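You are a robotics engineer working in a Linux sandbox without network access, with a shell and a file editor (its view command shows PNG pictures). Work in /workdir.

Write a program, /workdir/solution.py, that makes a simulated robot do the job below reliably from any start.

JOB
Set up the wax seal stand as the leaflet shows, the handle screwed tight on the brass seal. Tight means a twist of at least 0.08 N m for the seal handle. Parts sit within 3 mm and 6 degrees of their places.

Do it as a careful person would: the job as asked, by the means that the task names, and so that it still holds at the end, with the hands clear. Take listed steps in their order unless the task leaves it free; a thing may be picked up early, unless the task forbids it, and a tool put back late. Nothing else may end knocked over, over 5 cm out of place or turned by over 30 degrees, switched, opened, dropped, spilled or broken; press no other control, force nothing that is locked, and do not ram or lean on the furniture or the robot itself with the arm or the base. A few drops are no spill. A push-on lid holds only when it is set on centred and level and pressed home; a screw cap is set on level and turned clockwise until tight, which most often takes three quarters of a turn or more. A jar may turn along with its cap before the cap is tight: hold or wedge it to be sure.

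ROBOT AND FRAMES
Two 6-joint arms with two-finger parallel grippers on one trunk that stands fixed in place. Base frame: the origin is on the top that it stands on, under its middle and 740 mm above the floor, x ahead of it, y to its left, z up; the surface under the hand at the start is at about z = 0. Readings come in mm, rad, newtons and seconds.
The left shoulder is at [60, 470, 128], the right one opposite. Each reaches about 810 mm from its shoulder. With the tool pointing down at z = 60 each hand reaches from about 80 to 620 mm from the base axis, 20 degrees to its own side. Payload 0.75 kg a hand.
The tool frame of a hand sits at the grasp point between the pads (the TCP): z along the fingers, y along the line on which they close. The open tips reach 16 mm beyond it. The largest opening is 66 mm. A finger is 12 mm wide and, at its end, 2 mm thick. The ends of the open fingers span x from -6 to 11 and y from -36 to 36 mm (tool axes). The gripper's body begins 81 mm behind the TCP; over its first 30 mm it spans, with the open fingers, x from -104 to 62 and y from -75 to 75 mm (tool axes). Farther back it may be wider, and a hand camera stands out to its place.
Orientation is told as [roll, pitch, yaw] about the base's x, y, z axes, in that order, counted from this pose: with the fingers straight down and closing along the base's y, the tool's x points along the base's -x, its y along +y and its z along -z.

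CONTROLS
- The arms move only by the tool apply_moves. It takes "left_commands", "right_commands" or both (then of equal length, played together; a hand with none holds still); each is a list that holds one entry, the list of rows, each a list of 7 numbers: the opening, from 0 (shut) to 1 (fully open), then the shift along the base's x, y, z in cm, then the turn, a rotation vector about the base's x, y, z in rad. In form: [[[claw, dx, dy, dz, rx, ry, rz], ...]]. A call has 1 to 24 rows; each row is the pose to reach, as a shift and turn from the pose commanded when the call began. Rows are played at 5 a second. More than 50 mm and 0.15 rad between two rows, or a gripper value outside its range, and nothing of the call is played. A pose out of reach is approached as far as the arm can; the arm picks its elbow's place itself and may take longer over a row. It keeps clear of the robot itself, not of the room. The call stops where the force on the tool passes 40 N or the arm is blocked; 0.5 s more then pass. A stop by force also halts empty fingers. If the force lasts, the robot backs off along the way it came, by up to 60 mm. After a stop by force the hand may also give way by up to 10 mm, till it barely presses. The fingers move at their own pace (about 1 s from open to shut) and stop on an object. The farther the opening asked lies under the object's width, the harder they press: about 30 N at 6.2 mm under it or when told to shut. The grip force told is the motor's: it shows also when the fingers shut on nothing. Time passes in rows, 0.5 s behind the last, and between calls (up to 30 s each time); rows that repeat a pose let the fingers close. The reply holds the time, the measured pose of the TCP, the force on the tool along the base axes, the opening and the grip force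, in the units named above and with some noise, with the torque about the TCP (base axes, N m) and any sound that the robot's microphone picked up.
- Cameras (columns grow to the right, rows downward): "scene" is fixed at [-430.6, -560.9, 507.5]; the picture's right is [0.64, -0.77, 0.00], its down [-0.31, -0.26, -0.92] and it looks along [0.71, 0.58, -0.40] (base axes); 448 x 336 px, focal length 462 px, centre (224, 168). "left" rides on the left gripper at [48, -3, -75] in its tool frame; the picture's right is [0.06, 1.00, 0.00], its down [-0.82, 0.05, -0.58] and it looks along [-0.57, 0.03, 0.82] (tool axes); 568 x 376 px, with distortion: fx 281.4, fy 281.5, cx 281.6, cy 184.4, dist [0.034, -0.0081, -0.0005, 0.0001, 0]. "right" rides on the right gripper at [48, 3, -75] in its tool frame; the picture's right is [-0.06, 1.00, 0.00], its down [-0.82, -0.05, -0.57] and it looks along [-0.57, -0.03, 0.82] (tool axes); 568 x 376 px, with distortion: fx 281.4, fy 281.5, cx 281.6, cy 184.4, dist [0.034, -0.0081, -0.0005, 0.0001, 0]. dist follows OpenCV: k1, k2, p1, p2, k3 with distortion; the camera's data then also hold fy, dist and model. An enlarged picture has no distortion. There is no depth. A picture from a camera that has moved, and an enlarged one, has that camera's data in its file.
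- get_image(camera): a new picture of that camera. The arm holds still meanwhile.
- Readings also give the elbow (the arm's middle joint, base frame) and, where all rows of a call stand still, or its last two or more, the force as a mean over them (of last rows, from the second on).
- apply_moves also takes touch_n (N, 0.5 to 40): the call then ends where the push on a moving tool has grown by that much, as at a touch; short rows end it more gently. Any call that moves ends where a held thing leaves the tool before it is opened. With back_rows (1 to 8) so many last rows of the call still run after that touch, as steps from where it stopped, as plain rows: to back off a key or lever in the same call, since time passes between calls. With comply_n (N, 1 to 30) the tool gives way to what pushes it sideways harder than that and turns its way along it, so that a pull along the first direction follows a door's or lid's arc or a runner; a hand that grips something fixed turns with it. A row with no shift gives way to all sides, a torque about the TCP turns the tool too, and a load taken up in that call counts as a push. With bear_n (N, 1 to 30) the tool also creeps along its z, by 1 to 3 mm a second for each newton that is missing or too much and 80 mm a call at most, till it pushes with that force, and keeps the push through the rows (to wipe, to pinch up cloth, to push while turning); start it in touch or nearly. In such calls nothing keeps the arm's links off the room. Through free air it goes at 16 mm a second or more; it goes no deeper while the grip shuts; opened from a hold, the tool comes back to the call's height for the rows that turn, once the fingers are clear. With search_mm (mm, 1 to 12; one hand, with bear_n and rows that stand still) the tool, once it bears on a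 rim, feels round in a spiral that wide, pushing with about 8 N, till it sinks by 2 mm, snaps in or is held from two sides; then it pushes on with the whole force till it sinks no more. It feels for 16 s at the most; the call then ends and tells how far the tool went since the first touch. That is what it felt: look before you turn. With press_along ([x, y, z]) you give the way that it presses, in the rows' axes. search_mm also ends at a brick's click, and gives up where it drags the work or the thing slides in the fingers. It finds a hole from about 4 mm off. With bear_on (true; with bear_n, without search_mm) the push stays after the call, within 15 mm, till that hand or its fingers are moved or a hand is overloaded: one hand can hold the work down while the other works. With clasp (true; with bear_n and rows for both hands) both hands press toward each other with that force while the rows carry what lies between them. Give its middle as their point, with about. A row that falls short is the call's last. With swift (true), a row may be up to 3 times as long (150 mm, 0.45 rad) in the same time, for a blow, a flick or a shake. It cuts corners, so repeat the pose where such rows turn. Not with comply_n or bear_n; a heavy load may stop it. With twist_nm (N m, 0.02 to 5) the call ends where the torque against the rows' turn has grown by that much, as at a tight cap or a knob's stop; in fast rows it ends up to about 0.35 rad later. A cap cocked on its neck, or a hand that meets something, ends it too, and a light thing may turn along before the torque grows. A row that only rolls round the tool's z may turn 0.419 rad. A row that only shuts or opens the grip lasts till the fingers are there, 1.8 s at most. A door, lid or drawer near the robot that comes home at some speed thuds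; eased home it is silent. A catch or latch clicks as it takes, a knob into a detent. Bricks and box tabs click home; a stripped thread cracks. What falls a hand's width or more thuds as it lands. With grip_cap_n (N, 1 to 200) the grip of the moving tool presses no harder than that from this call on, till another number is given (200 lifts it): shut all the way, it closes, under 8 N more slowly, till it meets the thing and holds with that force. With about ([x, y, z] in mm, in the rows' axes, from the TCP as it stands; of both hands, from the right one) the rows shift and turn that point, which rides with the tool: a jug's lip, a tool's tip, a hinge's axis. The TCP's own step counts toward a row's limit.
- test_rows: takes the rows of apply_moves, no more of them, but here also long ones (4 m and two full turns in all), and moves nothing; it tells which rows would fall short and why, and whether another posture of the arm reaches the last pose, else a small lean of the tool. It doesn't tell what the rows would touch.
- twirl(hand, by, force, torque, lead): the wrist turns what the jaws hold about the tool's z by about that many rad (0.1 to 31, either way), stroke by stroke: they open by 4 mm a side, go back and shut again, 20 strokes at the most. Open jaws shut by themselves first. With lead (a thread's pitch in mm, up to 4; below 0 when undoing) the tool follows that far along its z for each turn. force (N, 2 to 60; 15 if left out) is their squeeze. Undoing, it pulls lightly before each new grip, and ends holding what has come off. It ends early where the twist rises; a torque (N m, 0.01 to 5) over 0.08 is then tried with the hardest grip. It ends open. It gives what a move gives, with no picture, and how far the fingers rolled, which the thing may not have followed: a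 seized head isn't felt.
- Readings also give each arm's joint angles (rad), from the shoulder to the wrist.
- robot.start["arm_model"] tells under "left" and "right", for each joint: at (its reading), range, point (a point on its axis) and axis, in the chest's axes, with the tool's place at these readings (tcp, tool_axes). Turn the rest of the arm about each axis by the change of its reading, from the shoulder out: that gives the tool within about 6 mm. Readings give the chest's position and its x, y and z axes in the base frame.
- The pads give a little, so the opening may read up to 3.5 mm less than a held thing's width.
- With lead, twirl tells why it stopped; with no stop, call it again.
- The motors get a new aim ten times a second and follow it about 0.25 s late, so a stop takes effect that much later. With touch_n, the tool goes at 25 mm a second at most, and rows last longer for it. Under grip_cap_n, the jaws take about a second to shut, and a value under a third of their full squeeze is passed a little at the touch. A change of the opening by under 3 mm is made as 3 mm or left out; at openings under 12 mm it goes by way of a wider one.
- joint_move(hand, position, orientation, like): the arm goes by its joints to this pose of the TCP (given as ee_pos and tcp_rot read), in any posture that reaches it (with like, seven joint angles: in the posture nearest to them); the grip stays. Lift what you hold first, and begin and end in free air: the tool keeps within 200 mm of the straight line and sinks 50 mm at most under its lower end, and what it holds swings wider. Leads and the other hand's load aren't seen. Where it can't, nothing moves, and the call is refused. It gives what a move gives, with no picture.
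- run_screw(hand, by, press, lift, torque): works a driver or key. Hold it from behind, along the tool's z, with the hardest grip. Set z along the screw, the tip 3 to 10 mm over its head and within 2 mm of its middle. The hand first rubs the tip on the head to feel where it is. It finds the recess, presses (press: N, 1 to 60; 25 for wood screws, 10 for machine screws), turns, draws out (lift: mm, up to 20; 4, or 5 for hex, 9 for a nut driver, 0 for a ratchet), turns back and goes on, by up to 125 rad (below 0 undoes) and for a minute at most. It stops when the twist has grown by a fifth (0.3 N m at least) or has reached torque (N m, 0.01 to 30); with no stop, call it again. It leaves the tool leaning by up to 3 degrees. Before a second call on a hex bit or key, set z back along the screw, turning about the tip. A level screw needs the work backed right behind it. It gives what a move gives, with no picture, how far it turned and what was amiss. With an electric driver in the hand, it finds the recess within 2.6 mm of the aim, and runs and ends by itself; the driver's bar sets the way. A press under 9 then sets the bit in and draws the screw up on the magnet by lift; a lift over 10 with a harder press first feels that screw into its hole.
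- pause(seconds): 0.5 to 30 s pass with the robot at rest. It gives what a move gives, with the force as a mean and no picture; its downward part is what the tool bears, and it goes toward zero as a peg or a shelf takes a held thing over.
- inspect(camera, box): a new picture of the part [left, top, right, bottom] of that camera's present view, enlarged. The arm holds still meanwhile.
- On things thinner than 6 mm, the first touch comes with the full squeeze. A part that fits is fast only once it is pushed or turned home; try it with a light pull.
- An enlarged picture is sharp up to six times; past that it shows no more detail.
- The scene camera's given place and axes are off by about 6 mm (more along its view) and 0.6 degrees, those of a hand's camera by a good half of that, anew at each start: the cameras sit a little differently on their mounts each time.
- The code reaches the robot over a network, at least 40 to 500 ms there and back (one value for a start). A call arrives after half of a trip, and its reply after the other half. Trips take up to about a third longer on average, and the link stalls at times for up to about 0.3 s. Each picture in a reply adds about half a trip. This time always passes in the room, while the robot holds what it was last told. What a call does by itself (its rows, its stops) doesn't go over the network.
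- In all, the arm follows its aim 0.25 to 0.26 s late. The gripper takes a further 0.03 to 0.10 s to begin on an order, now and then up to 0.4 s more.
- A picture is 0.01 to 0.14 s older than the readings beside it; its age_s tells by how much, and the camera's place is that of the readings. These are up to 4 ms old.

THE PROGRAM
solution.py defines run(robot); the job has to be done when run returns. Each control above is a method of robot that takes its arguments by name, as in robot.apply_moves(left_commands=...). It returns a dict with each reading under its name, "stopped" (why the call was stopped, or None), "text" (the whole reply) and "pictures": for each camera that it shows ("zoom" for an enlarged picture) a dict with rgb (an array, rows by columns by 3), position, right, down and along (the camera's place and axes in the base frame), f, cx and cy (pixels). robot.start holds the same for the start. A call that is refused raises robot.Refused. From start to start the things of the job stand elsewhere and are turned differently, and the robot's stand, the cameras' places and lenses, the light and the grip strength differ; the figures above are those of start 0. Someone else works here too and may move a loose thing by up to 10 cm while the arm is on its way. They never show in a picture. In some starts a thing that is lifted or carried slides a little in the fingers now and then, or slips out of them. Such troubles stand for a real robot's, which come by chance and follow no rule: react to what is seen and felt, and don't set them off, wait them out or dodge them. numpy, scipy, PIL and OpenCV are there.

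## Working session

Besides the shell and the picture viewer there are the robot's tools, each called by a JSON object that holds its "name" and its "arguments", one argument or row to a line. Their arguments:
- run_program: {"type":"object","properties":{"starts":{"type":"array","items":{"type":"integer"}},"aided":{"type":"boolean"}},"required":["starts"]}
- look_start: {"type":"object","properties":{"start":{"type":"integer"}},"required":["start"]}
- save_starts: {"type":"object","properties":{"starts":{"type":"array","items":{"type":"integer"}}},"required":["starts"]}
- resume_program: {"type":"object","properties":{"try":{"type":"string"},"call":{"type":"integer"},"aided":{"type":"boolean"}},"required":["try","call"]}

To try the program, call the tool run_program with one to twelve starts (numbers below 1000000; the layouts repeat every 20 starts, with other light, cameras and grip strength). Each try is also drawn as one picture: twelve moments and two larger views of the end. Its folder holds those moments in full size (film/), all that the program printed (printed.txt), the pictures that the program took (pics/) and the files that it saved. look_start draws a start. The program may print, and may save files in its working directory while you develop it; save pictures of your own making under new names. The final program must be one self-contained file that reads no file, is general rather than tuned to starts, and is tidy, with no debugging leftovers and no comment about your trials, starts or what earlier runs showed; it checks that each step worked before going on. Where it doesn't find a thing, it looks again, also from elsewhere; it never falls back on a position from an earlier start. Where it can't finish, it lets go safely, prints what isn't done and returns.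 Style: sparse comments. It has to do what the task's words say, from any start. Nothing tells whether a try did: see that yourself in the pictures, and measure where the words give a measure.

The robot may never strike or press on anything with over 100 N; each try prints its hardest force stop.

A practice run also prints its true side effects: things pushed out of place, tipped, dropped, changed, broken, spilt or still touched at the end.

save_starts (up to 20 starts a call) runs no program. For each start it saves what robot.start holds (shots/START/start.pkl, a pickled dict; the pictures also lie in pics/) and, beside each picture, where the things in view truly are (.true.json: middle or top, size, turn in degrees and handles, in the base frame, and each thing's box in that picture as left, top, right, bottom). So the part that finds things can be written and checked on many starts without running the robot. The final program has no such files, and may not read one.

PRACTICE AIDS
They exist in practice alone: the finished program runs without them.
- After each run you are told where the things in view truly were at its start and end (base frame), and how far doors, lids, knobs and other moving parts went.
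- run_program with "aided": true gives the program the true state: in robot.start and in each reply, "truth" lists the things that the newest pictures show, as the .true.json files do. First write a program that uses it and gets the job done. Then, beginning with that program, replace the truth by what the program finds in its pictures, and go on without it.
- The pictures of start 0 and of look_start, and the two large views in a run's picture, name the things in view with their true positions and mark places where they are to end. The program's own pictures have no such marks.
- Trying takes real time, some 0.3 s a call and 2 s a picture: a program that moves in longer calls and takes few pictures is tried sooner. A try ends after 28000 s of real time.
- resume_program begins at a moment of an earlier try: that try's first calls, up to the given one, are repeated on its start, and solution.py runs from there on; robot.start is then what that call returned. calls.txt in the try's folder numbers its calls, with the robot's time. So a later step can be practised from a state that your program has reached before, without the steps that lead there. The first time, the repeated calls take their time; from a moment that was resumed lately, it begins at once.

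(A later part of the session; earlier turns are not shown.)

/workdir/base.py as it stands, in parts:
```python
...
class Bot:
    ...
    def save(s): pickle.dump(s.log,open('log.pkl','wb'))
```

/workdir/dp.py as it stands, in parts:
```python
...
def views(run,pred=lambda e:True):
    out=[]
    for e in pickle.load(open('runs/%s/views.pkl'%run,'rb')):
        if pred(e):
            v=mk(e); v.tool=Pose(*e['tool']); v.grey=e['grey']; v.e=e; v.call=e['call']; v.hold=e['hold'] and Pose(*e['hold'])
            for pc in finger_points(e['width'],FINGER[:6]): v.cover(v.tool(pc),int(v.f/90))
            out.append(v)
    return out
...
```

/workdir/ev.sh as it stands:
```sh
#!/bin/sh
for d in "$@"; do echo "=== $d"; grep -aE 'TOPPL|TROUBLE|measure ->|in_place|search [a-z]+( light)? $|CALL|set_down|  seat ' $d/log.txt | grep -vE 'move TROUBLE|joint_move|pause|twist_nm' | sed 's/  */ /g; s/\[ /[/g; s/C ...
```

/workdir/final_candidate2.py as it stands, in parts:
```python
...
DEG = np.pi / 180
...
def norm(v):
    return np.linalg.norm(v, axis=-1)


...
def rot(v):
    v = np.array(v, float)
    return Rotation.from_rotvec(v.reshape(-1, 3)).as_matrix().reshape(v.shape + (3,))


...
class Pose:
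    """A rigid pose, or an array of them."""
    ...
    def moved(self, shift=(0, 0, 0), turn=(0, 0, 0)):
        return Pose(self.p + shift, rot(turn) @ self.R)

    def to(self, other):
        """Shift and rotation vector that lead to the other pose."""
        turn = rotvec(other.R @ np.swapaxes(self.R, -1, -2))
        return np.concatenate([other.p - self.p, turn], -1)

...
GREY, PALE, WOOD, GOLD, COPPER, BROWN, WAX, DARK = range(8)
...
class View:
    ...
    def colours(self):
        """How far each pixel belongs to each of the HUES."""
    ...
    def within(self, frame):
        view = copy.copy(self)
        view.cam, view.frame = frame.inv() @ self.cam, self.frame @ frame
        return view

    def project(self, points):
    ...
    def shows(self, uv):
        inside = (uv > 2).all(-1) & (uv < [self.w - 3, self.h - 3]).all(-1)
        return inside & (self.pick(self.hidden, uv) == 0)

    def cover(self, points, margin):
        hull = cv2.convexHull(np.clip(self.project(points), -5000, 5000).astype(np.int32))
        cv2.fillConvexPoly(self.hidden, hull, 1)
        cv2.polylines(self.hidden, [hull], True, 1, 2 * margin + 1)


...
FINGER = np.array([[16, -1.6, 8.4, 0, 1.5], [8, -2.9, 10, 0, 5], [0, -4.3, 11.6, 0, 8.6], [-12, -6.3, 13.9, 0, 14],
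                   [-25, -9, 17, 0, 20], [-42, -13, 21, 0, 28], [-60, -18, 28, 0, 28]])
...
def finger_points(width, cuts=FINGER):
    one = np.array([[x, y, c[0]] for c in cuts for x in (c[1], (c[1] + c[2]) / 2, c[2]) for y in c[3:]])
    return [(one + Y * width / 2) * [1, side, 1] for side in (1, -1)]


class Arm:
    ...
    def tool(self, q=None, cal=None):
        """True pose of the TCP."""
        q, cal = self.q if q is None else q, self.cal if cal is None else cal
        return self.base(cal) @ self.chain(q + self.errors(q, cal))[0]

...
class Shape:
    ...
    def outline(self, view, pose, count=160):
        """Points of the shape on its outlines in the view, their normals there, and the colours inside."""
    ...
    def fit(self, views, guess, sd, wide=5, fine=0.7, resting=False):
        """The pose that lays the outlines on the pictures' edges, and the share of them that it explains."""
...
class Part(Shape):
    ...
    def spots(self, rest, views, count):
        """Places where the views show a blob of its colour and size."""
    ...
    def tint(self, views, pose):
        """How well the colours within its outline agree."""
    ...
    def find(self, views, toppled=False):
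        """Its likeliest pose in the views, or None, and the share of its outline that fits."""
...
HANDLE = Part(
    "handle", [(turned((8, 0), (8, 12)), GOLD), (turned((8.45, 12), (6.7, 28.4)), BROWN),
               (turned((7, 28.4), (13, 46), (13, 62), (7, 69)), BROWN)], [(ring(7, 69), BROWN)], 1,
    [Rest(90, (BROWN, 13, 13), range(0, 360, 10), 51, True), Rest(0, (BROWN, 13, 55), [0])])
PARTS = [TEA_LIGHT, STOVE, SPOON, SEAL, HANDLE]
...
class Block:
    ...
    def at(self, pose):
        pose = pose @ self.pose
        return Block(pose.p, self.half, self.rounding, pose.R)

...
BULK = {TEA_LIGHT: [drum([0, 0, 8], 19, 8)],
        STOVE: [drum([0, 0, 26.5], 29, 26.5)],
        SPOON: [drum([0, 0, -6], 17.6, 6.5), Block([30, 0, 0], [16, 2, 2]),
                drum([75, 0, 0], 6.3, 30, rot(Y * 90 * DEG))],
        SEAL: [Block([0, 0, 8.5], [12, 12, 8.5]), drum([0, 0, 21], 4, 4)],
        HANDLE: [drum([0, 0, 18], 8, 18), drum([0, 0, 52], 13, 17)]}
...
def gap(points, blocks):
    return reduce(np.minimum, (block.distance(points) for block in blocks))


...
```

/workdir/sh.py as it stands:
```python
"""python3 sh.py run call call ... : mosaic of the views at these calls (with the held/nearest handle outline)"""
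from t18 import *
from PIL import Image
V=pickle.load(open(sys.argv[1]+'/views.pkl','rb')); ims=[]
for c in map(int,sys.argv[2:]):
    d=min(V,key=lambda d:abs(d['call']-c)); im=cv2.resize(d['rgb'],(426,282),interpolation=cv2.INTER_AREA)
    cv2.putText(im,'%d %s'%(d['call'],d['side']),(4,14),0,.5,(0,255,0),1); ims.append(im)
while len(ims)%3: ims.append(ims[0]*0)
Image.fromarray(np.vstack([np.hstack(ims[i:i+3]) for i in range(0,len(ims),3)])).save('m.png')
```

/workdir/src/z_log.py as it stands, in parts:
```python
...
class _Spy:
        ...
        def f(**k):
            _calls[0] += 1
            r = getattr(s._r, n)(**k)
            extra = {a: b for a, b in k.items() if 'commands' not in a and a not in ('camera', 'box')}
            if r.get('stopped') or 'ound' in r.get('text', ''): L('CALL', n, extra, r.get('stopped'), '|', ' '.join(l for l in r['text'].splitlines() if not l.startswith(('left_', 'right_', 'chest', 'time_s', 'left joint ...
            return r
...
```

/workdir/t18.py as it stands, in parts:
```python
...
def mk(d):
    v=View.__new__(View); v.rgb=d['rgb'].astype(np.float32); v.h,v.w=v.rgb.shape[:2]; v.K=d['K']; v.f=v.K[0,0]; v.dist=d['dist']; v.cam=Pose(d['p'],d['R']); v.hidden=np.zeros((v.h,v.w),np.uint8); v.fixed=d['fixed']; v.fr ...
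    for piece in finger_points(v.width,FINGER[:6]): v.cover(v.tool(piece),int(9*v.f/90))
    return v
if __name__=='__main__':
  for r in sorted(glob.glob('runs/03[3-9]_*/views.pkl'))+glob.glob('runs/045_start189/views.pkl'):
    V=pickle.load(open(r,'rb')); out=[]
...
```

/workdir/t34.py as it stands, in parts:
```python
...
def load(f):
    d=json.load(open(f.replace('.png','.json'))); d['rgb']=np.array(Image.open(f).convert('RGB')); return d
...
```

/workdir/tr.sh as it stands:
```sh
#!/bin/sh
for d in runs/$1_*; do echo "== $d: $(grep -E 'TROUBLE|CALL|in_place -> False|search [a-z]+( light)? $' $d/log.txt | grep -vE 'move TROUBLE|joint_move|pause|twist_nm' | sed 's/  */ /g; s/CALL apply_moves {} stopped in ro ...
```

{"name": "run_program", "arguments": {
  "starts": [508,514,193,194,195,196,197,198,199,204,205,207]
}}

```text
start 508: the program ran to its end; ended at 733 s after 468 calls; force stops 0; side effects: none; picture: runs/064_start508/film.png
truly, at the start (base frame, mm): tea light middle [211.0, 230.0, 15.0], turned -34.0 degrees; wax stove middle [295.0, 29.0, 35.0], turned -71.0 degrees; melting spoon middle [121.0, 265.0, 14.0], turned -84.0 degrees; brass seal middle [124.0, -45.0, 21.0], turned 139.0 degrees; seal handle middle [130.0, -195.0, 20.0], turned -64.0 degrees; marble stand middle [195.0, 25.0, 47.0], turned -90.0 degrees; wax seal board middle [215.0, 25.0, 10.0], turned -90.0 degrees; wax seal stand leaflet middle [481.0, 107.0, 133.0], turned -82.0 degrees; envelope pack middle [520.0, 515.0, 10.0], turned -83.0 degrees
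truly, at the end (base frame, mm): tea light middle [195.0, 25.0, 30.0], turned -33.0 degrees; wax stove middle [195.0, 26.0, 50.0], turned -90.0 degrees; melting spoon middle [195.0, 69.0, 80.0], turned -90.0 degrees; brass seal middle [195.0, -43.0, 36.0], turned 178.0 degrees; seal handle middle [195.0, -43.0, 75.0], turned 19.0 degrees; jute twine middle [530.0, -405.0, 37.0], turned 90.0 degrees; wax seal stand leaflet middle [481.0, 107.0, 133.0], turned -82.0 degrees; marble stand middle [195.0, 25.0, 47.0], turned -90.0 degrees; wax seal board middle [215.0, 25.0, 10.0], turned -90.0 degrees

start 514: the program ran to its end; ended at 718 s after 458 calls; force stops 0; side effects: none; picture: runs/064_start514/film.png
truly, at the start (base frame, mm): tea light middle [298.0, 97.0, 15.0], turned 177.0 degrees; wax stove middle [298.0, -86.0, 35.0], turned -18.0 degrees; melting spoon middle [91.0, 231.0, 11.0], turned -125.0 degrees; seal handle middle [28.0, -265.0, 12.0], turned -123.0 degrees; wax seal stand leaflet middle [479.0, 112.0, 133.0], turned -90.0 degrees; marble stand middle [195.0, 25.0, 47.0], turned -90.0 degrees; wax seal board middle [215.0, 25.0, 10.0], turned -90.0 degrees; jute twine middle [530.0, -405.0, 37.0], turned 90.0 degrees
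truly, at the end (base frame, mm): tea light middle [194.0, 25.0, 30.0], turned 176.0 degrees; wax stove middle [195.0, 25.0, 50.0], turned 0.0 degrees; melting spoon middle [195.0, 69.0, 80.0], turned -90.0 degrees; brass seal middle [195.0, -43.0, 36.0], turned 89.0 degrees; seal handle middle [195.0, -43.0, 75.0], turned 71.0 degrees; jute twine middle [530.0, -405.0, 37.0], turned 90.0 degrees; envelope pack middle [520.0, 515.0, 10.0], turned -83.0 degrees; wax seal stand leaflet middle [479.0, 112.0, 133.0], turned -90.0 degrees; marble stand middle [195.0, 25.0, 47.0], turned -90.0 degrees

start 193: the program ran to its end; ended at 1775 s after 641 calls; force stops 1, the hardest at 40 N; side effects: none; picture: runs/064_start193/film.png
truly, at the start (base frame, mm): tea light middle [402.0, 180.0, 15.0], turned -71.0 degrees; wax stove middle [304.0, -147.0, 35.0], turned 41.0 degrees; melting spoon middle [241.0, 246.0, 15.0], turned 87.0 degrees; brass seal middle [254.0, -250.0, 16.0], turned 74.0 degrees; seal handle middle [193.0, -151.0, 16.0], turned -126.0 degrees; marble stand middle [295.0, 25.0, 47.0], turned -90.0 degrees; wax seal board middle [315.0, 25.0, 10.0], turned -90.0 degrees; wax seal stand leaflet middle [604.0, -33.0, 133.0], turned -90.0 degrees
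truly, at the end (base frame, mm): tea light middle [296.0, 19.0, 30.0], turned -109.0 degrees; wax stove middle [296.0, 20.0, 50.0], turned 90.0 degrees; melting spoon middle [322.0, 222.0, 15.0], turned -131.0 degrees; brass seal middle [254.0, -250.0, 16.0], turned 74.0 degrees; seal handle middle [192.0, -151.0, 16.0], turned -121.0 degrees; jute twine middle [630.0, -405.0, 37.0], turned 90.0 degrees; marble stand middle [296.0, 20.0, 47.0], turned -90.0 degrees; wax seal board middle [315.0, 25.0, 10.0], turned -90.0 degrees
EXC Lost('the tea light was not found')
['the tea light is not in its place', 'the stove is not in its place', 'the spoon is not in its place', 'the seal is not in its place', 'the handle is not in its place', 'the handle is not screwed tight']

start 194: the program ran to its end; ended at 690 s after 475 calls; force stops 0; side effects: none; picture: runs/064_start194/film.png
truly, at the start (base frame, mm): tea light middle [298.0, 97.0, 15.0], turned 177.0 degrees; wax stove middle [298.0, -86.0, 35.0], turned -18.0 degrees; melting spoon middle [91.0, 231.0, 11.0], turned -125.0 degrees; brass seal middle [117.0, -133.0, 21.0], turned 107.0 degrees; seal handle middle [28.0, -265.0, 12.0], turned -123.0 degrees; wax seal stand leaflet middle [479.0, 112.0, 133.0], turned -90.0 degrees; marble stand middle [195.0, 25.0, 47.0], turned -90.0 degrees; wax seal board middle [215.0, 25.0, 10.0], turned -90.0 degrees; jute twine middle [530.0, -405.0, 37.0], turned 90.0 degrees
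truly, at the end (base frame, mm): tea light middle [195.0, 24.0, 30.0], turned 179.0 degrees; wax stove middle [195.0, 24.0, 50.0], turned 0.0 degrees; melting spoon middle [195.0, 68.0, 80.0], turned -90.0 degrees; brass seal middle [195.0, -43.0, 36.0], turned 88.0 degrees; seal handle middle [195.0, -43.0, 75.0], turned 24.0 degrees; jute twine middle [530.0, -405.0, 37.0], turned 90.0 degrees; wax seal stand leaflet middle [479.0, 112.0, 133.0], turned -90.0 degrees; marble stand middle [195.0, 25.0, 47.0], turned -90.0 degrees

start 195: the program ran to its end; ended at 620 s after 427 calls; force stops 0; side effects: none; picture: runs/064_start195/film.png
truly, at the start (base frame, mm): tea light middle [297.0, -58.0, 15.0], turned -164.0 degrees; wax stove middle [314.0, 100.0, 35.0], turned 67.0 degrees; melting spoon middle [159.0, 222.0, 15.0], turned -18.0 degrees; brass seal middle [214.0, -249.0, 16.0], turned -68.0 degrees; wax seal stand leaflet middle [514.0, 16.0, 133.0], turned -90.0 degrees; marble stand middle [195.0, 25.0, 47.0], turned -90.0 degrees; wax seal board middle [215.0, 25.0, 10.0], turned -90.0 degrees; jute twine middle [530.0, -405.0, 37.0], turned 90.0 degrees
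truly, at the end (base frame, mm): tea light middle [195.0, 25.0, 30.0], turned -167.0 degrees; wax stove middle [195.0, 24.0, 50.0], turned 90.0 degrees; melting spoon middle [195.0, 68.0, 80.0], turned -90.0 degrees; brass seal middle [195.0, -43.0, 36.0], turned 88.0 degrees; seal handle middle [195.0, -43.0, 75.0], turned 141.0 degrees; jute twine middle [530.0, -405.0, 37.0], turned 90.0 degrees; marble stand middle [195.0, 25.0, 47.0], turned -90.0 degrees; wax seal stand leaflet middle [514.0, 16.0, 133.0], turned -90.0 degrees

start 196: the program ran to its end; ended at 800 s after 577 calls; force stops 0; side effects: none; picture: runs/064_start196/film.png
truly, at the start (base frame, mm): tea light middle [345.0, 88.0, 15.0], turned -19.0 degrees; wax stove middle [262.0, -151.0, 35.0], turned 156.0 degrees; melting spoon middle [246.0, 305.0, 12.0], turned -85.0 degrees; brass seal middle [147.0, -187.0, 21.0], turned -3.0 degrees; seal handle middle [342.0, -214.0, 19.0], turned -96.0 degrees; marble stand middle [245.0, 25.0, 47.0], turned -90.0 degrees; wax seal board middle [265.0, 25.0, 10.0], turned -90.0 degrees; wax seal stand leaflet middle [535.0, -5.0, 133.0], turned -94.0 degrees
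truly, at the end (base frame, mm): tea light middle [245.0, 25.0, 30.0], turned -26.0 degrees; wax stove middle [245.0, 24.0, 50.0], turned 179.0 degrees; melting spoon middle [244.0, 68.0, 80.0], turned -90.0 degrees; brass seal middle [245.0, -43.0, 36.0], turned -1.0 degrees; seal handle middle [245.0, -43.0, 75.0], turned -28.0 degrees; jute twine middle [580.0, -405.0, 37.0], turned 90.0 degrees; envelope pack middle [570.0, 515.0, 10.0], turned -83.0 degrees; marble stand middle [245.0, 25.0, 47.0], turned -90.0 degrees; wax seal board middle [265.0, 25.0, 10.0], turned -90.0 degrees

start 197: the program ran to its end; ended at 790 s after 458 calls; force stops 0; side effects: none; picture: runs/064_start197/film.png
truly, at the start (base frame, mm): tea light middle [338.0, 5.0, 14.0], turned 94.0 degrees; wax stove middle [294.0, -75.0, 35.0], turned -167.0 degrees; melting spoon middle [86.0, 197.0, 12.0], turned -17.0 degrees; brass seal middle [175.0, -152.0, 21.0], turned -17.0 degrees; seal handle middle [124.0, -187.0, 20.0], turned -61.0 degrees; wax seal stand leaflet middle [492.0, -61.0, 133.0], turned -89.0 degrees; marble stand middle [195.0, -25.0, 47.0], turned -90.0 degrees; wax seal board middle [215.0, -25.0, 10.0], turned -90.0 degrees; jute twine middle [530.0, -455.0, 37.0], turned 90.0 degrees
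truly, at the end (base frame, mm): tea light middle [194.0, -25.0, 30.0], turned 98.0 degrees; wax stove middle [195.0, -25.0, 50.0], turned -180.0 degrees; melting spoon middle [195.0, 19.0, 80.0], turned -90.0 degrees; brass seal middle [195.0, -93.0, 36.0], turned -2.0 degrees; seal handle middle [195.0, -93.0, 75.0], turned 177.0 degrees; jute twine middle [530.0, -455.0, 37.0], turned 90.0 degrees; wax seal stand leaflet middle [492.0, -61.0, 133.0], turned -89.0 degrees; marble stand middle [195.0, -25.0, 47.0], turned -90.0 degrees; wax seal board middle [215.0, -25.0, 10.0], turned -90.0 degrees

start 198: the program ran to its end; ended at 1130 s after 573 calls; force stops 0; side effects: none; picture: runs/064_start198/film.png
truly, at the start (base frame, mm): tea light middle [422.0, 127.0, 15.0], turned -105.0 degrees; wax stove middle [417.0, -291.0, 35.0], turned -27.0 degrees; melting spoon middle [256.0, 81.0, 15.0], turned -179.0 degrees; brass seal middle [291.0, -245.0, 21.0], turned 4.0 degrees; seal handle middle [287.0, -413.0, 12.0], turned -138.0 degrees; marble stand middle [295.0, -75.0, 47.0], turned -90.0 degrees; wax seal stand leaflet middle [575.0, -127.0, 133.0], turned -91.0 degrees; wax seal board middle [315.0, -75.0, 10.0], turned -90.0 degrees; envelope pack middle [620.0, 415.0, 10.0], turned -83.0 degrees; jute twine middle [630.0, -505.0, 37.0], turned 90.0 degrees
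truly, at the end (base frame, mm): tea light middle [295.0, -75.0, 30.0], turned -139.0 degrees; wax stove middle [295.0, -75.0, 50.0], turned 0.0 degrees; melting spoon middle [295.0, -32.0, 80.0], turned -90.0 degrees; brass seal middle [295.0, -143.0, 36.0], turned 0.0 degrees; seal handle middle [287.0, -413.0, 12.0], turned -138.0 degrees; envelope pack middle [620.0, 415.0, 10.0], turned -83.0 degrees; jute twine middle [630.0, -505.0, 37.0], turned 90.0 degrees; marble stand middle [295.0, -75.0, 47.0], turned -90.0 degrees; wax seal stand leaflet middle [575.0, -127.0, 133.0], turned -91.0 degrees; wax seal board middle [315.0, -75.0, 10.0], turned -90.0 degrees
EXC Lost('the handle was not found')
['the handle is not in its place', 'the handle is not screwed tight']

start 199: the program ran to its end; ended at 843 s after 489 calls; force stops 0; side effects: none; picture: runs/064_start199/film.png
truly, at the start (base frame, mm): tea light middle [374.0, 1.0, 15.0], turned 173.0 degrees; wax stove middle [272.0, -212.0, 35.0], turned -146.0 degrees; melting spoon middle [215.0, 223.0, 15.0], turned 165.0 degrees; seal handle middle [365.0, -271.0, 20.0], turned -166.0 degrees; marble stand middle [245.0, -25.0, 47.0], turned -90.0 degrees; wax seal board middle [265.0, -25.0, 10.0], turned -90.0 degrees; jute twine middle [580.0, -455.0, 37.0], turned 90.0 degrees; wax seal stand leaflet middle [553.0, -113.0, 133.0], turned -91.0 degrees
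truly, at the end (base frame, mm): tea light middle [245.0, -25.0, 30.0], turned -176.0 degrees; wax stove middle [245.0, -26.0, 50.0], turned -90.0 degrees; melting spoon middle [245.0, 18.0, 80.0], turned -90.0 degrees; brass seal middle [245.0, -93.0, 36.0], turned 178.0 degrees; seal handle middle [245.0, -93.0, 75.0], turned 25.0 degrees; jute twine middle [580.0, -455.0, 37.0], turned 90.0 degrees; wax seal stand leaflet middle [553.0, -113.0, 133.0], turned -91.0 degrees; marble stand middle [245.0, -25.0, 47.0], turned -90.0 degrees; wax seal board middle [265.0, -25.0, 10.0], turned -90.0 degrees

start 204: the program ran to its end; ended at 685 s after 489 calls; force stops 0; side effects: none; picture: runs/064_start204/film.png
truly, at the start (base frame, mm): tea light middle [256.0, 159.0, 15.0], turned -71.0 degrees; wax stove middle [357.0, -197.0, 35.0], turned 124.0 degrees; melting spoon middle [140.0, 169.0, 12.0], turned -74.0 degrees; seal handle middle [161.0, -193.0, 19.0], turned -178.0 degrees; marble stand middle [245.0, -25.0, 47.0], turned -90.0 degrees; wax seal board middle [265.0, -25.0, 10.0], turned -90.0 degrees; wax seal stand leaflet middle [524.0, 42.0, 133.0], turned -87.0 degrees
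truly, at the end (base frame, mm): tea light middle [245.0, -25.0, 30.0], turned -66.0 degrees; wax stove middle [245.0, -25.0, 50.0], turned 180.0 degrees; melting spoon middle [246.0, 19.0, 80.0], turned -90.0 degrees; brass seal middle [245.0, -93.0, 36.0], turned 88.0 degrees; seal handle middle [245.0, -93.0, 75.0], turned 130.0 degrees; jute twine middle [580.0, -455.0, 37.0], turned 90.0 degrees; envelope pack middle [570.0, 465.0, 10.0], turned -83.0 degrees; wax seal stand leaflet middle [524.0, 42.0, 133.0], turned -87.0 degrees; marble stand middle [245.0, -25.0, 47.0], turned -90.0 degrees; wax seal board middle [265.0, -25.0, 10.0], turned -90.0 degrees

start 205: the program ran to its end; ended at 671 s after 475 calls; force stops 0; side effects: none; picture: runs/064_start205/film.png
truly, at the start (base frame, mm): tea light middle [327.0, 71.0, 15.0], turned 165.0 degrees; wax stove middle [359.0, -58.0, 35.0], turned 161.0 degrees; melting spoon middle [198.0, 142.0, 15.0], turned 180.0 degrees; brass seal middle [232.0, -211.0, 21.0], turned -25.0 degrees; seal handle middle [285.0, -343.0, 17.0], turned -84.0 degrees; marble stand middle [245.0, -75.0, 47.0], turned -90.0 degrees; wax seal board middle [265.0, -75.0, 10.0], turned -90.0 degrees; wax seal stand leaflet middle [541.0, -165.0, 133.0], turned -97.0 degrees; jute twine middle [580.0, -505.0, 37.0], turned 90.0 degrees
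truly, at the end (base frame, mm): tea light middle [244.0, -76.0, 30.0], turned 165.0 degrees; wax stove middle [245.0, -75.0, 50.0], turned 179.0 degrees; melting spoon middle [245.0, -32.0, 80.0], turned -90.0 degrees; brass seal middle [245.0, -143.0, 36.0], turned -2.0 degrees; seal handle middle [245.0, -143.0, 75.0], turned 8.0 degrees; jute twine middle [580.0, -505.0, 37.0], turned 90.0 degrees; wax seal stand leaflet middle [541.0, -165.0, 133.0], turned -97.0 degrees; marble stand middle [245.0, -75.0, 47.0], turned -90.0 degrees; wax seal board middle [265.0, -75.0, 10.0], turned -90.0 degrees

start 207: the program ran to its end; ended at 628 s after 452 calls; force stops 0; side effects: none; picture: runs/064_start207/film.png
truly, at the start (base frame, mm): tea light middle [265.0, 135.0, 15.0], turned 14.0 degrees; wax stove middle [310.0, 57.0, 35.0], turned 27.0 degrees; melting spoon middle [106.0, 125.0, 15.0], turned -86.0 degrees; brass seal middle [124.0, -55.0, 21.0], turned 166.0 degrees; seal handle middle [105.0, -250.0, 19.0], turned 7.0 degrees; wax seal stand leaflet middle [505.0, 73.0, 133.0], turned -91.0 degrees; marble stand middle [195.0, -25.0, 47.0], turned -90.0 degrees; wax seal board middle [215.0, -25.0, 10.0], turned -90.0 degrees; jute twine middle [530.0, -455.0, 37.0], turned 90.0 degrees; envelope pack middle [520.0, 465.0, 10.0], turned -83.0 degrees
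truly, at the end (base frame, mm): tea light middle [195.0, -25.0, 30.0], turned 15.0 degrees; wax stove middle [195.0, -24.0, 50.0], turned 0.0 degrees; melting spoon middle [195.0, 19.0, 80.0], turned -90.0 degrees; brass seal middle [195.0, -93.0, 36.0], turned 88.0 degrees; seal handle middle [195.0, -93.0, 75.0], turned 141.0 degrees; jute twine middle [530.0, -455.0, 37.0], turned 90.0 degrees; envelope pack middle [520.0, 465.0, 10.0], turned -83.0 degrees; wax seal stand leaflet middle [505.0, 73.0, 133.0], turned -91.0 degrees; marble stand middle [195.0, -25.0, 47.0], turned -90.0 degrees
```

```bash
cd /workdir && ./tr.sh 064; ./ev.sh runs/064_start193 runs/064_start198 | cut -c1-2500
```

```text
== runs/064_start193:  237 in_place -> False spoon miss [-0.17 0.15 1.33 -1.03 5.31 -0.26]| 245 search spoon | 270 search spoon | 288 search spoon | 298 search spoon | 309 search spoon | 321 search spoon | 325 reach_for TROUBLE no way was found to take the spoon|
== runs/064_start194: 
== runs/064_start195: 
== runs/064_start196: 
== runs/064_start197: 
== runs/064_start198:  95 search TROUBLE the handle was not found| 245 in_place -> False spoon miss [ 0.88 -0.05 1.14 0.35 -10.37 1.21]| 393 search TROUBLE the handle was not found| 393 reach_for TROUBLE the handle was not found| 480 search TROUBLE the handle was not found| 480 reach_for TROUBLE the handle was not found| 565 search TROUBLE the handle was not found| 565 reach_for TROUBLE the handle was not found|
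== runs/064_start199: 
== runs/064_start204: 
== runs/064_start205: 
== runs/064_start207: 
== runs/064_start508: 
== runs/064_start514: 
=== runs/064_start193
38 tea light [107.33 155.21 7.97] 0 0.67|47 seat left |89 OK tea light|98 stove [9.38 -171.12 7.84] 0 0.63|109 seat right |140 OK stove|151 spoon [-50.91 264.12 21.98] 4 0.83|160 seat left |237 in_place -> False spoon miss [-0.17 0.15 1.33 -1.03 5.31 -0.26]|245 spoon [-0.98 1.13 87.33] 5 0.08|245 search spoon |270 spoon [24.03 125.19 17.96] 162 0.13|270 search spoon |281 seal [-37.83 -265.34 5.28] 28 0.51|288 spoon [17.46 133.76 18.96] 141 0.27|288 search spoon |298 spoon [18.19 137.9 23.48] 22 0.20|298 search spoon |309 spoon [17.92 132.96 17.25] 148 0.20|309 search spoon |321 spoon [18.94 134.98 16.98] 149 0.17|321 search spoon |325 reach_for TROUBLE no way was found to take the spoon|329 OK stove|337 spoon [18.83 137.1 16.94] 150 0.14|337 search spoon |350 spoon [18.35 137.92 23.48] 23 0.18|350 search spoon |362 spoon [20.47 136.27 21.49] 163 0.19|362 search spoon |374 spoon [4.77 56.09 35.68] 161 0.13|374 search spoon |385 spoon [19.45 132.27 17.89] 146 0.15|385 search spoon |396 spoon [19.65 132.99 17.78] 146 0.14|396 search spoon |407 spoon [23.3 135.29 26.51] 165 0.15|407 search spoon |411 reach_for TROUBLE no way was found to take the spoon|415 OK stove|422 seal [-41.4 -279.79 3.36] 17 0.75|429 seal [-43.23 -285.56 2.6 ] 13 0.75|436 seal [-41.75 -284.46 2.65] 13 0.60|437 spoon [15.03 132.94 19.82] 138 0.22|437 search spoon |446 spoon [22.2 121.64 38.34] 172 0.39|455 spoon [-15.61 41.29 39.24] 164 0.09|455 search spoon |465 spoon [16.95 133.99 18.95] 142 0.32|474 set_down left |483 (left hand): the force on the tool passed its limit at 40 N (the readings are from aft|483 set_down TROUBLE a move was stopped: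 stopped in row 3 (left hand): the force on the to|485 set_down left |509 in_place -> False stove miss [1.28 -7.48 0.17 -6.12 -0.92 -1.64]|521 in_place -> False tea light miss [-0.15 -0.11 -0.06 -0.09 -0.23 -0.05]|529 tea light [-4.47 -2.29 41.35] 78 0.11|529 search tea light |551 spoon [-1.04 163.91 21.67] 4 0.78|558 tea light [-79.57 174.5 27.05] 90 0.28|558 search tea light |589 tea light [-93.24 181.31 27.04] 90 0.23|589 search tea light |640 search TROUBLE the tea light was not found|640 reach_for TROUBLE the tea light was not found|
=== runs/064_start198
95 search TROUBLE the handle was not found|102 tea light [127.26 202.18 8.08] 0 0.71|111 seat left |129 OK tea light|140 seal [-3.56 -169.98 8.01] 0 0.77|150 stove [122.24 -215.79 7.82] 0 0.78|159 seat right |193 OK stove|202 spoon [-81.75 156.24 21.85] 4 0.80|213 seat left |245 in_place -> False spoon miss [0.88 -0.05 1.14 0.35 -10.37 1.21]|254 spoon [1.33 0.1 83.54] 11 0.84|267 seat right |288 OK spoon|297 seal [-3.63 -169.41 8.17] 0 0.80|307 seat right |325 OK seal|393 search TROUBLE the handle was not found|393 reach_for TROUBLE the handle was not found|404 OK spoon|409 OK seal|480 search TROUBLE the handle was not found|480 reach_for TROUBLE the handle was not found|491 OK spoon|497 OK seal|565 search TROUBLE the handle was not found|565 reach_for TROUBLE the handle was not found|
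```

```bash
cd /workdir && sed -n '/ 151 /,/ 246 /p' runs/064_start193/log.txt | grep -vE 'straight -> err|refix' | cut -c1-170 | head -70; python3 sh.py runs/064_start193 151 160 165 170 218 224 229 233 237 242 245 270
```

```text
 151     follow spoon 3 [-50.91 264.12  21.98] [  4.1   2.1 -92.9] moved [ 0.31 -0.26 -0.23 -0.87 -3.99 -0.12] 0.83
 151    measure -> spoon [-50.91 264.12  21.98] [  4.1   2.1 -92.9] tilt 4 0.83
 151   take left spoon 
 152    grip -> 21.5 21.4
 157    grip -> 0 11.6
 160         roll -0.9 0.84
 160     gripped -> spoon* [-0.68  0.19 -0.34 -1.39 -0.33 -0.13] 0.84
 160    check_hold -> spoon part [-51.98 263.75  35.33] [  3.2   3.9 -93.1] stand [ 0.13  0.01 -0.  ] [ 0. -0.  0.]
 160   seat left 
 166         roll 0.6 0.29
 166     gripped -> spoon [ 0.05  0.24  0.08  0.56  0.01 -0.26] 0.29
 166    check_hold -> spoon part [  1.18  -0.25 112.88] [ 0.6 -0.1 90.2] stand [0.12 0.   0.  ] [ 0.  -0.  -0.1]
 170         roll 7.6 0.31
 170     gripped -> spoon [ 0.02 -0.23  0.15  7.54  0.16  0.22] 0.31
 170    check_hold -> spoon part [ -1.1   -1.73 104.01] [ 5.2  6.  89.1] stand [0.21 0.   0.  ] [ 0.  -0.  -0.1]
 186         roll 7.9 0.37
 186     gripped -> spoon [ 0.01  0.22  0.22  7.82  0.24 -0.37] 0.37
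 186    check_hold -> spoon part [ 1.29 -0.77 92.38] [ 6.2  5.6 90.5] stand [ 0.13 -0.    0.  ] [-0.  -0.  -0.1]
 190         roll -0.4 0.34
 190     gripped -> spoon [ 2.61 -0.09  7.19  0.12  9.05  0.09] 0.50
 190    check_hold -> spoon part [ 1.2   1.01 95.88] [ 6.8 -6.7 91.6] stand [ 0.08 -0.   -0.  ] [-0.  -0.  -0.1]
 203         roll 7.7 0.36
 203     gripped -> spoon [ 0.02  0.07 -0.    7.56 -0.08 -1.28] 0.36
 203    check_hold -> spoon part [-0.56 -1.28 92.4 ] [ 5.6  6.1 89.8] stand [ 0.23 -0.    0.  ] [ 0.  -0.  -0.1]
 213         roll 0.5 0.44
 213     gripped -> spoon [ 0.02 -0.01  0.2   0.52  0.31 -0.08] 0.44
 213    check_hold -> spoon part [  0.62  -1.41 103.46] [ 0.1  0.3 89.9] stand [ 0.2 -0.  -0. ] [-0.  -0.  -0.1]
 219         roll 8.1 0.43
 219     gripped -> spoon [ 0.03  0.    0.06  7.94 -0.04 -1.31] 0.43
 219    check_hold -> spoon part [-1.99 -0.04 90.08] [ 5.9  6.2 89.2] stand [ 0.2 -0.  -0. ] [-0.  -0.  -0.1]
 220    let_go left
 221     grip -> 21.5 21.2
 225       fit spoon moved [ 0.4  -0.18  0.53 -0.23 -0.01  0.24] 0.21
 225       roll 4.0 0.24
 229       fit spoon moved [ 0.29 -0.19  0.46 -0.24 -0.    0.23] 0.18
 229       roll 5.9 0.20
 233       fit spoon moved [ 0.03 -0.11  0.67 -0.43  0.   -0.02] 0.16
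 233       roll 5.4 0.17
 237       fit spoon moved [ 0.05 -0.08  0.63 -0.41  0.01  0.01] 0.16
 237       roll 6.1 0.17
 237   in_place -> False spoon miss [-0.17  0.15  1.33 -1.03  5.31 -0.26]
 237  move spoon
 237   reach_for spoon
 237    plan -> spoon left grasp [ 1.23 53.31 92.61] [-125.4 -124.7    7. ] lean 5 goal [ 0.   0.  82.3] [ 0.  0. 90.] True
 238    grip -> 66.0 65.6
 241     find -> seal [ 27.39 129.78  10.06] [ -9.5   6.8 122.8] 0.34
 245     follow spoon 3 [-0.98  1.13 87.33] [-2.2  5.3 88.9] moved [-1.01  0.99  3.7  -3.74 -3.33 -0.46] 0.08
 245    measure -> spoon [-0.98  1.13 87.33] [-2.2  5.3 88.9] tilt 5 0.08
 245    search spoon 
 249     find -> spoon [ 22.18 127.13  17.38] [  67.5 -145.8   19.8] 0.46
 254     find -> spoon [ 21.33 140.77  10.2 ] [ -28.6 -170.5   -2.8] 0.34
 257     find -> spoon [ 26.33 125.96  18.39] [-140.9   94.1   -6.1] 0.44
 264     find -> spoon [ 21.97 125.23  17.85] [  42.5 -150.4  -14.8] 0.61
 264    plan -> spoon left grasp [-47.97  75.86  51.12] [-146.2  -29.8  -44.8] lean 41 goal [-59.14 148.95  24.83] [ 16.7 -62.5  26.8] False
 266     find -> handle [ 5.76 18.43 40.27] [-63.   69.   66.3] 0.32
 270     follow spoon 3 [ 24.03 125.19  17.96] [  45.8 -155.8    2.7] moved [  2.07  -0.04   0.11 -10.08  -8.66   3.11] 0.13
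 270    measure -> spoon [ 24.03 125.19  17.96] [  45.8 -155.8    2.7] tilt 162 0.13
 270    search spoon 
 274     find -> spoon [ 18.76 133.6   18.03] [  86.1 -120.6   24.2] 0.58
 274    plan -> spoon left grasp [ 4.   86.07 67.31] [127.4  90.9 -42.2] lean 35 goal [ 57.56 221.68  10.82] [  45.6 -170.1    1.6] False
 277     find -> seal [ 15.41 136.84  13.07] [ -3.9  19.9 -53.6] 0.34
 281      follow seal 2 [ -37.83 -265.34    5.28] [  25.9   19.8 -101.5] moved [-0.28 -2.25  0.1  -0.68  0.45  0.24] 0.51
 281     measure -> seal [ -37.83 -265.34    5.28] [  25.9   19.8 -101.5] tilt 28 0.51
 281    notice -> True
 281    plan -> spoon left grasp [ 4.   86.07 67.31] [127.4  90.9 -42.2] lean 35 goal [ 57.56 221.68  10.82] [  45.6 -170.1    1.6] False
 284     find -> seal [ 0.2  56.36 30.  ] [-0.   0.  10.3] 0.32
 287     find -> seal [ 2.12 17.26 32.04] [-7.2  9.1 82.4] 0.31
 288     follow spoon 3 [ 17.46 133.76  18.96] [  82.7 -118.3   25.1] moved [-1.3   0.16  0.93 -3.18  2.   -1.35] 0.27
 288    measure -> spoon [ 17.46 133.76  18.96] [  82.7 -118.3   25.1] tilt 141 0.27
 288    search spoon 
```

View /workdir/m.png

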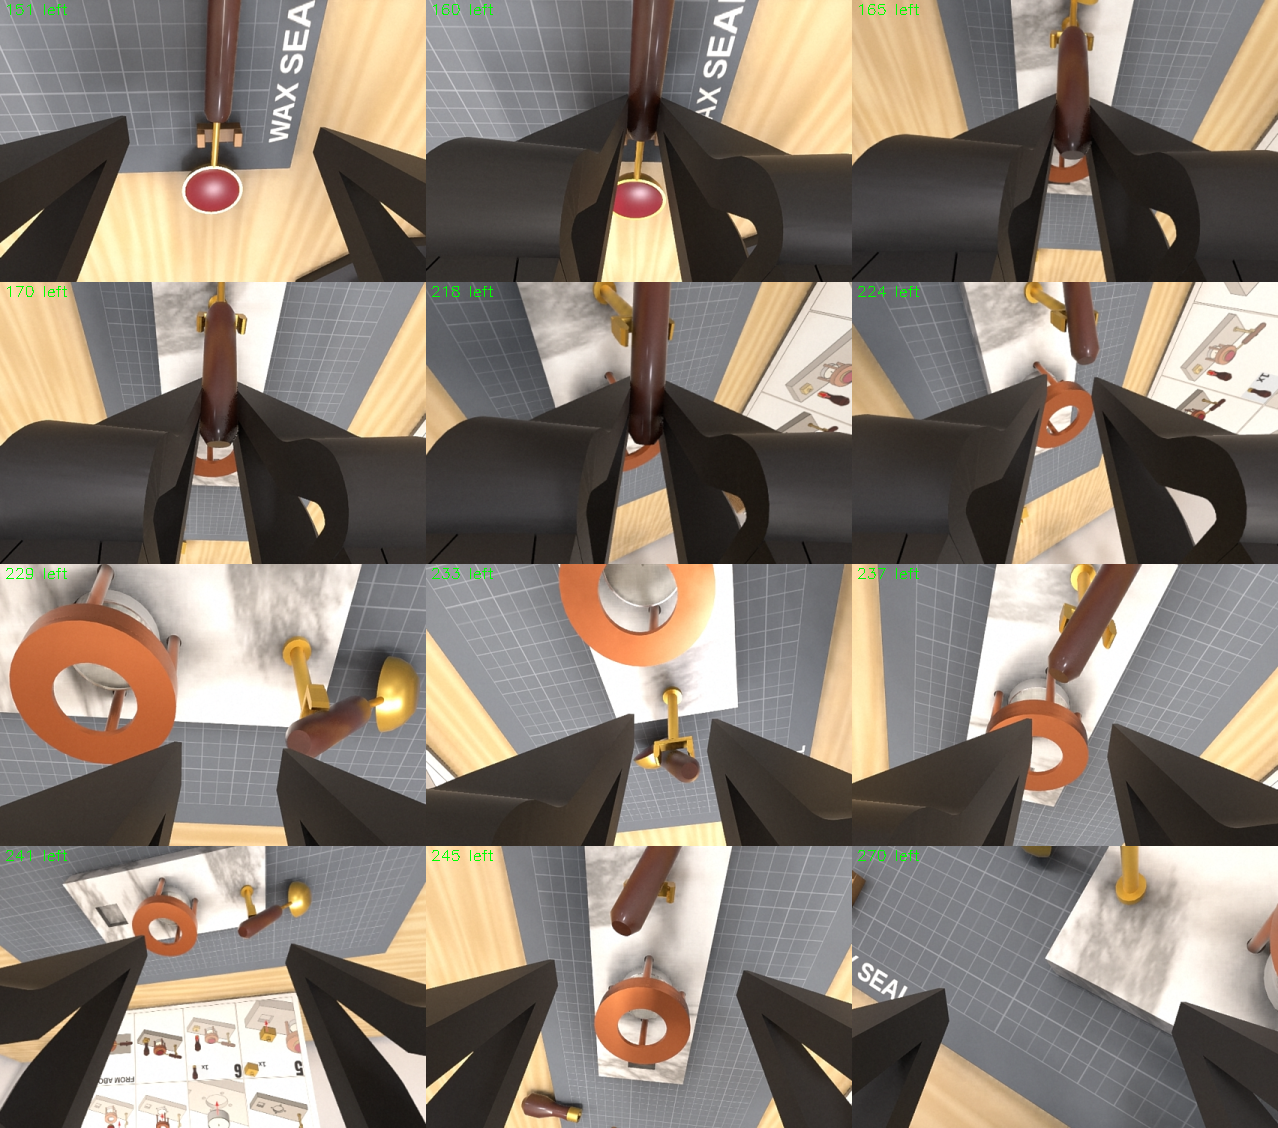

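```bash
cd /workdir && grep -a 'find -> handle\|find_fingers' runs/064_start198/log.txt | head -20 | cut -c1-150; cat > t36.py <<'E'
from t18 import *
from PIL import Image
V=pickle.load(open(sys.argv[1]+'/views.pkl','rb'))
p=np.array(eval(sys.argv[2]),float); ims=[]
for i,d in enumerate(V):
    if d['K'][0,0]>400 or d['call']>int(sys.argv[3]): continue
    v=mk(d); uv=v.project(p[None])
    if v.shows(uv)[0]:
        u,w=uv[0].astype(int); pad=np.pad(d['rgb'],((60,60),(60,60),(0,0))); col=np.pad(v.colours[...,[BROWN,GOLD,DARK]],((60,60),(60,60),(0,0)))
        im=np.vstack([pad[w:w+120,u:u+120],(col[w:w+120,u:u+120]*255).astype('u1')]); im=cv2.resize(im,None,fx=1.6,fy=1.6)
        ims.append(im); f=HANDLE.find([v],True)
        print(i,d['call'],d['side'],d['fixed'],d['grey'],v.cam.p,HANDLE.spots(HANDLE.rests[0],[v],4).tolist(),f[0] and f[0].p,'%.2f'%f[1])
Image.fromarray(np.hstack(ims)).save('m.png')
E
python3 t36.py runs/064_start198 "[-8,-338,12]" 96
```

```text
  18   find_fingers -> True [-4.49  0.38  3.49] base [-298.86   72.24   -0.19] grey [0.99 1.   1.01]
  29   find_fingers -> True [ 0.43  0.11 -0.65] base [-290.84   76.48   -0.29] grey [0.99 0.99 1.02]
  32    find -> handle [ 30.71 155.22  15.73] [-112.6    3.9  136.3] 0.31
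  35    find -> handle [10.05 88.27 44.15] [-107.7   68.    71.4] 0.35
  38    find -> handle [ 34.46 157.52  15.86] [ 115.     0.4 -137.9] 0.31
  41    find -> handle [-65.91 145.33  15.97] [-5.4 83.7  6.8] 0.32
  55    find -> handle [-40.97 129.27  21.11] [-10.   89.8   9.7] 0.32
  59    find -> handle [ 32.23 164.95  15.92] [ 115.6    4.8 -132.4] 0.36
  63    find -> handle [ -30.7  -313.17    7.16] [ 34.3  77.8 -39.2] 0.46
  72    find -> handle [-19.05  92.61  24.81] [-78.4  69.   72.6] 0.34
  81    find -> handle [ 165.53 -217.91   10.54] [-106.3   11.3  133.1] 0.32
 329     find -> handle [17.85 -7.51 40.26] [-65.6  67.6  69.7] 0.32
 343     find -> handle [36.24 -3.09 38.29] [-115.4   13.6  125.2] 0.31
 346     find -> handle [ 9.61 84.38 45.09] [-48.3 106.   31.8] 0.31
 349     find -> handle [-96.7   11.67  20.62] [-38.5  83.5  39.3] 0.34
 354     find -> handle [-96.77 183.75  15.91] [ 8.1 82.2 -9.6] 0.40
 358     find -> handle [ 27.36 -38.03  38.86] [-77.   58.9  83. ] 0.35
 362     find -> handle [ -30.77 -313.63    7.53] [ 34.3  78.3 -38.9] 0.48
 365     find -> handle [69.31  8.62 36.56] [-86.2  47.8  96.4] 0.33
 413     find -> handle [18.69 59.15 43.63] [ 66.1  72.1 -65.7] 0.34
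10 32 left True [0.99 1.   1.01] [-88.51 286.72 263.28] [[-22.5, 157.5], [5.0, 160.0]] [ 30.43 155.21  15.71] 0.31
12 38 left True [0.99 1.   1.01] [ 51.63 257.5  260.13] [[22.5, 162.5], [-75.0, 162.5]] [-129.3   131.55    9.13] 0.18
14 44 left True [0.99 1.   1.01] [-140.76  135.94  257.97] [[-22.5, 157.5], [5.0, 157.5]] [-51.81 163.58  15.95] 0.24
16 50 left True [0.99 1.   1.01] [126.21 190.83 224.21] [] None 0.00
19 63 right True [1.   0.99 1.01] [ -25.94 -419.9   264.97] [[5.0, -350.0], [-12.5, -332.5]] [ -30.7  -313.17    7.16] 0.46
```

View /workdir/m.png

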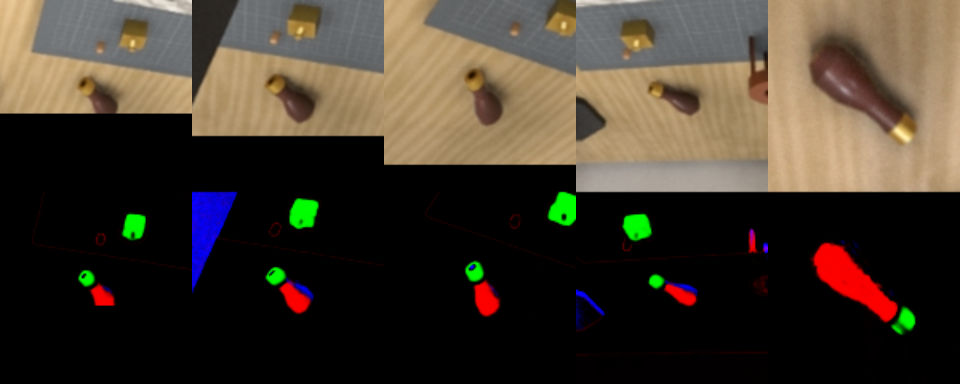

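```bash
cd /workdir && cat > t37.py <<'E'
import glob,re,collections,numpy as np
D=collections.defaultdict(list)
for f in sorted(glob.glob('runs/03[6-9]_*/log.txt')+glob.glob('runs/05[5-9]_*/log.txt')+glob.glob('runs/06*/log.txt')):
    first=None
    for l in open(f,errors='ignore'):
        m=re.match(r'\s*(\d+)\s+gripped -> ([a-z ]+?)(\*?) \[(.*)\] ([\d.]+)',l)
        if m:
            s=float(m[5])
            if m[3]: first=s
            D[m[2]].append((s,s/max(first or 1,.01),f[5:-8],m[1],bool(m[3])))
for k,v in D.items():
    a=np.array([x[:2] for x in v]); print(k,len(v),'share pct',np.percentile(a[:,0],[1,5,25,50]).round(2),'ratio',np.percentile(a[:,1],[1,5,25]).round(2))
    low=collections.defaultdict(list)
    for x in v:
        if x[0]<.5 : low[x[2]].append('%s%s:%.2f'%(x[3],'*'*x[4],x[0]))
    for r,x in low.items(): print('   ',r,' '.join(x[:7]))
E
python3 t37.py
```

```text
tea light 407 share pct [0.45 0.48 0.54 0.59] ratio [0.61 0.69 0.78]
    036_start131 70:0.47
    036_start134 54:0.48 86:0.47
    036_start139 49:0.46
    036_start147 90:0.48
    037_start144 54:0.48
    037_start145 53:0.46
    037_start148 56:0.47 78:0.49
    037_start151 56:0.47 63:0.43
    038_start153 53:0.49 59:0.44
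    038_start155 54:0.47 106:0.46
    038_start159 57:0.49
    039_start169 64:0.49
    039_start171 76:0.48 99:0.45
    039_start173 59:0.49 68:0.49
    055_start189 56:0.49
    055_start307 62:0.43
    055_start394 57:0.47
    055_start416 57:0.47
    061_start190 83:0.46
    061_start191 55:0.42
    061_start326 57:0.48
    061_start355 59:0.49
    061_start387 107:0.49
    064_start193 55:0.48 66:0.49 83:0.48
    064_start195 59:0.48
    064_start196 69:0.49
    064_start204 50:0.49
    064_start207 62:0.48
    064_start508 51:0.49 55:0.49
stove 410 share pct [0.66 0.67 0.69 0.7 ] ratio [0.94 0.97 1.  ]
spoon 384 share pct [0.42 0.68 0.75 0.79] ratio [0.5  0.95 1.  ]
    064_start193 166:0.29 170:0.31 186:0.37 203:0.36 213:0.44 219:0.43
seal 433 share pct [0.66 0.68 0.71 0.73] ratio [0.87 0.89 0.96]
handle 559 share pct [0.42 0.48 0.53 0.57] ratio [0.73 0.8  0.88]
    036_start127 282:0.48
    036_start131 281:0.49 285:0.48 291:0.45
    036_start132 289:0.49 306:0.49
    036_start133 215*:0.42 250:0.44 254:0.38 261:0.39 269:0.43
    036_start134 291:0.47
    036_start135 449:0.48
    036_start138 327*:0.46 366:0.49 373:0.48
    037_start137 303:0.44 315:0.48
    037_start142 337:0.48 342:0.45 356:0.48
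    037_start146 258:0.34 262:0.34 272:0.47
    037_start148 329:0.47 361:0.44
    038_start153 206*:0.41 248:0.49 266:0.48
    038_start155 307:0.49 322:0.44 333:0.44
    038_start158 325:0.48
    038_start159 398:0.49
    038_start161 262:0.49 270:0.48
    038_start162 324:0.48
    038_start164 270:0.49 275:0.44
    039_start166 477:0.49
    039_start167 336:0.48
    039_start168 316:0.49
    039_start169 224:0.48
    039_start170 412:0.48
    039_start172 292:0.49 299:0.49
    039_start173 228*:0.42 263:0.43 267:0.37 289:0.48 314:0.49
    039_start174 322:0.47
    039_start175 284:0.47 288:0.43 294:0.48
    039_start176 263:0.48
    055_start189 290:0.49
    055_start315 340:0.49
    055_start394 205*:0.49 258:0.48
    055_start415 267:0.47
    055_start416 263:0.49
    055_start444 267:0.49
```

```bash
cd /workdir && grep -aE 'gripped -> spoon.* 0\.[0-5][0-9]$' runs/0[2-6]*/log.txt | grep -v 064_start193 | awk '{print $1,$2,$5,$NF}' | sed 's/runs.//; s/.log.txt//' | tr '\n' ';' | cut -c1-900; cat > t38.py <<'E'
from t18 import *
from PIL import Image
import time
def swung(self, view, guess):
    pad = np.array([3, 0, 10])
    along = np.eye(3)[np.ptp(self.points, axis=0).argmax()]
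    guesses = [Pose(pad, rot(Y * turn * DEG)) @ guess.moved(-pad) @ Pose(along * slide)
               for turn in range(0, 360, 15) for slide in range(-48, 49, 12)]
    guesses = [g for g in guesses if gap(pad[None], [b.at(g) for b in BULK[self]])[0] < 4]
    print(len(guesses),end=' ')
    return sorted([self.fit([view], g, [6, 1, 6, 0.1, 0.2, 0.1], 8) for g in guesses],key=lambda f:-f[1])
V=pickle.load(open(sys.argv[1]+'/views.pkl','rb')); ims=[]
for c in map(int,sys.argv[2:]):
    d=min([d for d in V if d['K'][0,0]<400],key=lambda d:abs(d['call']-c)); v=mk(d); v.hidden[:]=0
    for piece in finger_points(v.width,FINGER[:6]): v.cover(v.tool(piece),3)
    part=[p for p in PARTS if p.name==d['held']][0]; hold=Pose(*d['hold']); w=v.within(v.tool); t=time.time()
    fits=swung(part,w,hold)
    print(c,'%.1fs'%(time.time()-t),[(( hold.to(f[0])*[1,1,1,57,57,57]).round(0).tolist(),round(f[1],2),round(part.tint([w],f[0]),2)) for f in fits[:1]+[f for f in fits if norm(f[0].to(fits[0][0])*[1,1,1,57,57,57])>15][:1]])
    im=d['rgb'].copy()
    for u in w.project(fits[0][0](part.outline(w,fits[0][0])[0])): cv2.circle(im,tuple(u.astype(int).tolist()),1,(0,255,0),-1)
    ims.append(im[:300,130:440])
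Image.fromarray(np.hstack(ims)).save('m.png')
E
python3 t38.py runs/064_start193 159 165 169 185 218
```

```text
061_start428: 156 spoon* 0.54;
216 159 4.8s [([-1.0, 0.0, -0.0, -2.0, -0.0, -0.0], np.float64(0.75), np.float32(0.54)), ([16.0, -0.0, -10.0, -0.0, -9.0, 0.0], np.float64(0.59), np.float32(0.54))]
216 165 4.5s [([100.0, 1.0, 66.0, -3.0, 114.0, 4.0], np.float64(0.67), np.float32(0.55)), ([96.0, 2.0, 89.0, -2.0, 106.0, 0.0], np.float64(0.55), np.float32(0.81))]
216 169 4.7s [([101.0, 1.0, 72.0, -1.0, 113.0, -1.0], np.float64(0.69), np.float32(0.57)), ([113.0, -1.0, 55.0, 0.0, 128.0, 1.0], np.float64(0.61), np.float32(0.42))]
216 185 4.4s [([118.0, 0.0, 59.0, 0.0, 125.0, -1.0], np.float64(0.62), np.float32(0.48)), ([137.0, -1.0, 60.0, 0.0, 135.0, 1.0], np.float64(0.46), np.float32(0.63))]
216 218 4.4s [([130.0, 0.0, 31.0, -0.0, 132.0, -0.0], np.float64(0.56), np.float32(0.56)), ([120.0, 2.0, 42.0, -1.0, 120.0, -1.0], np.float64(0.52), np.float32(0.47))]
```

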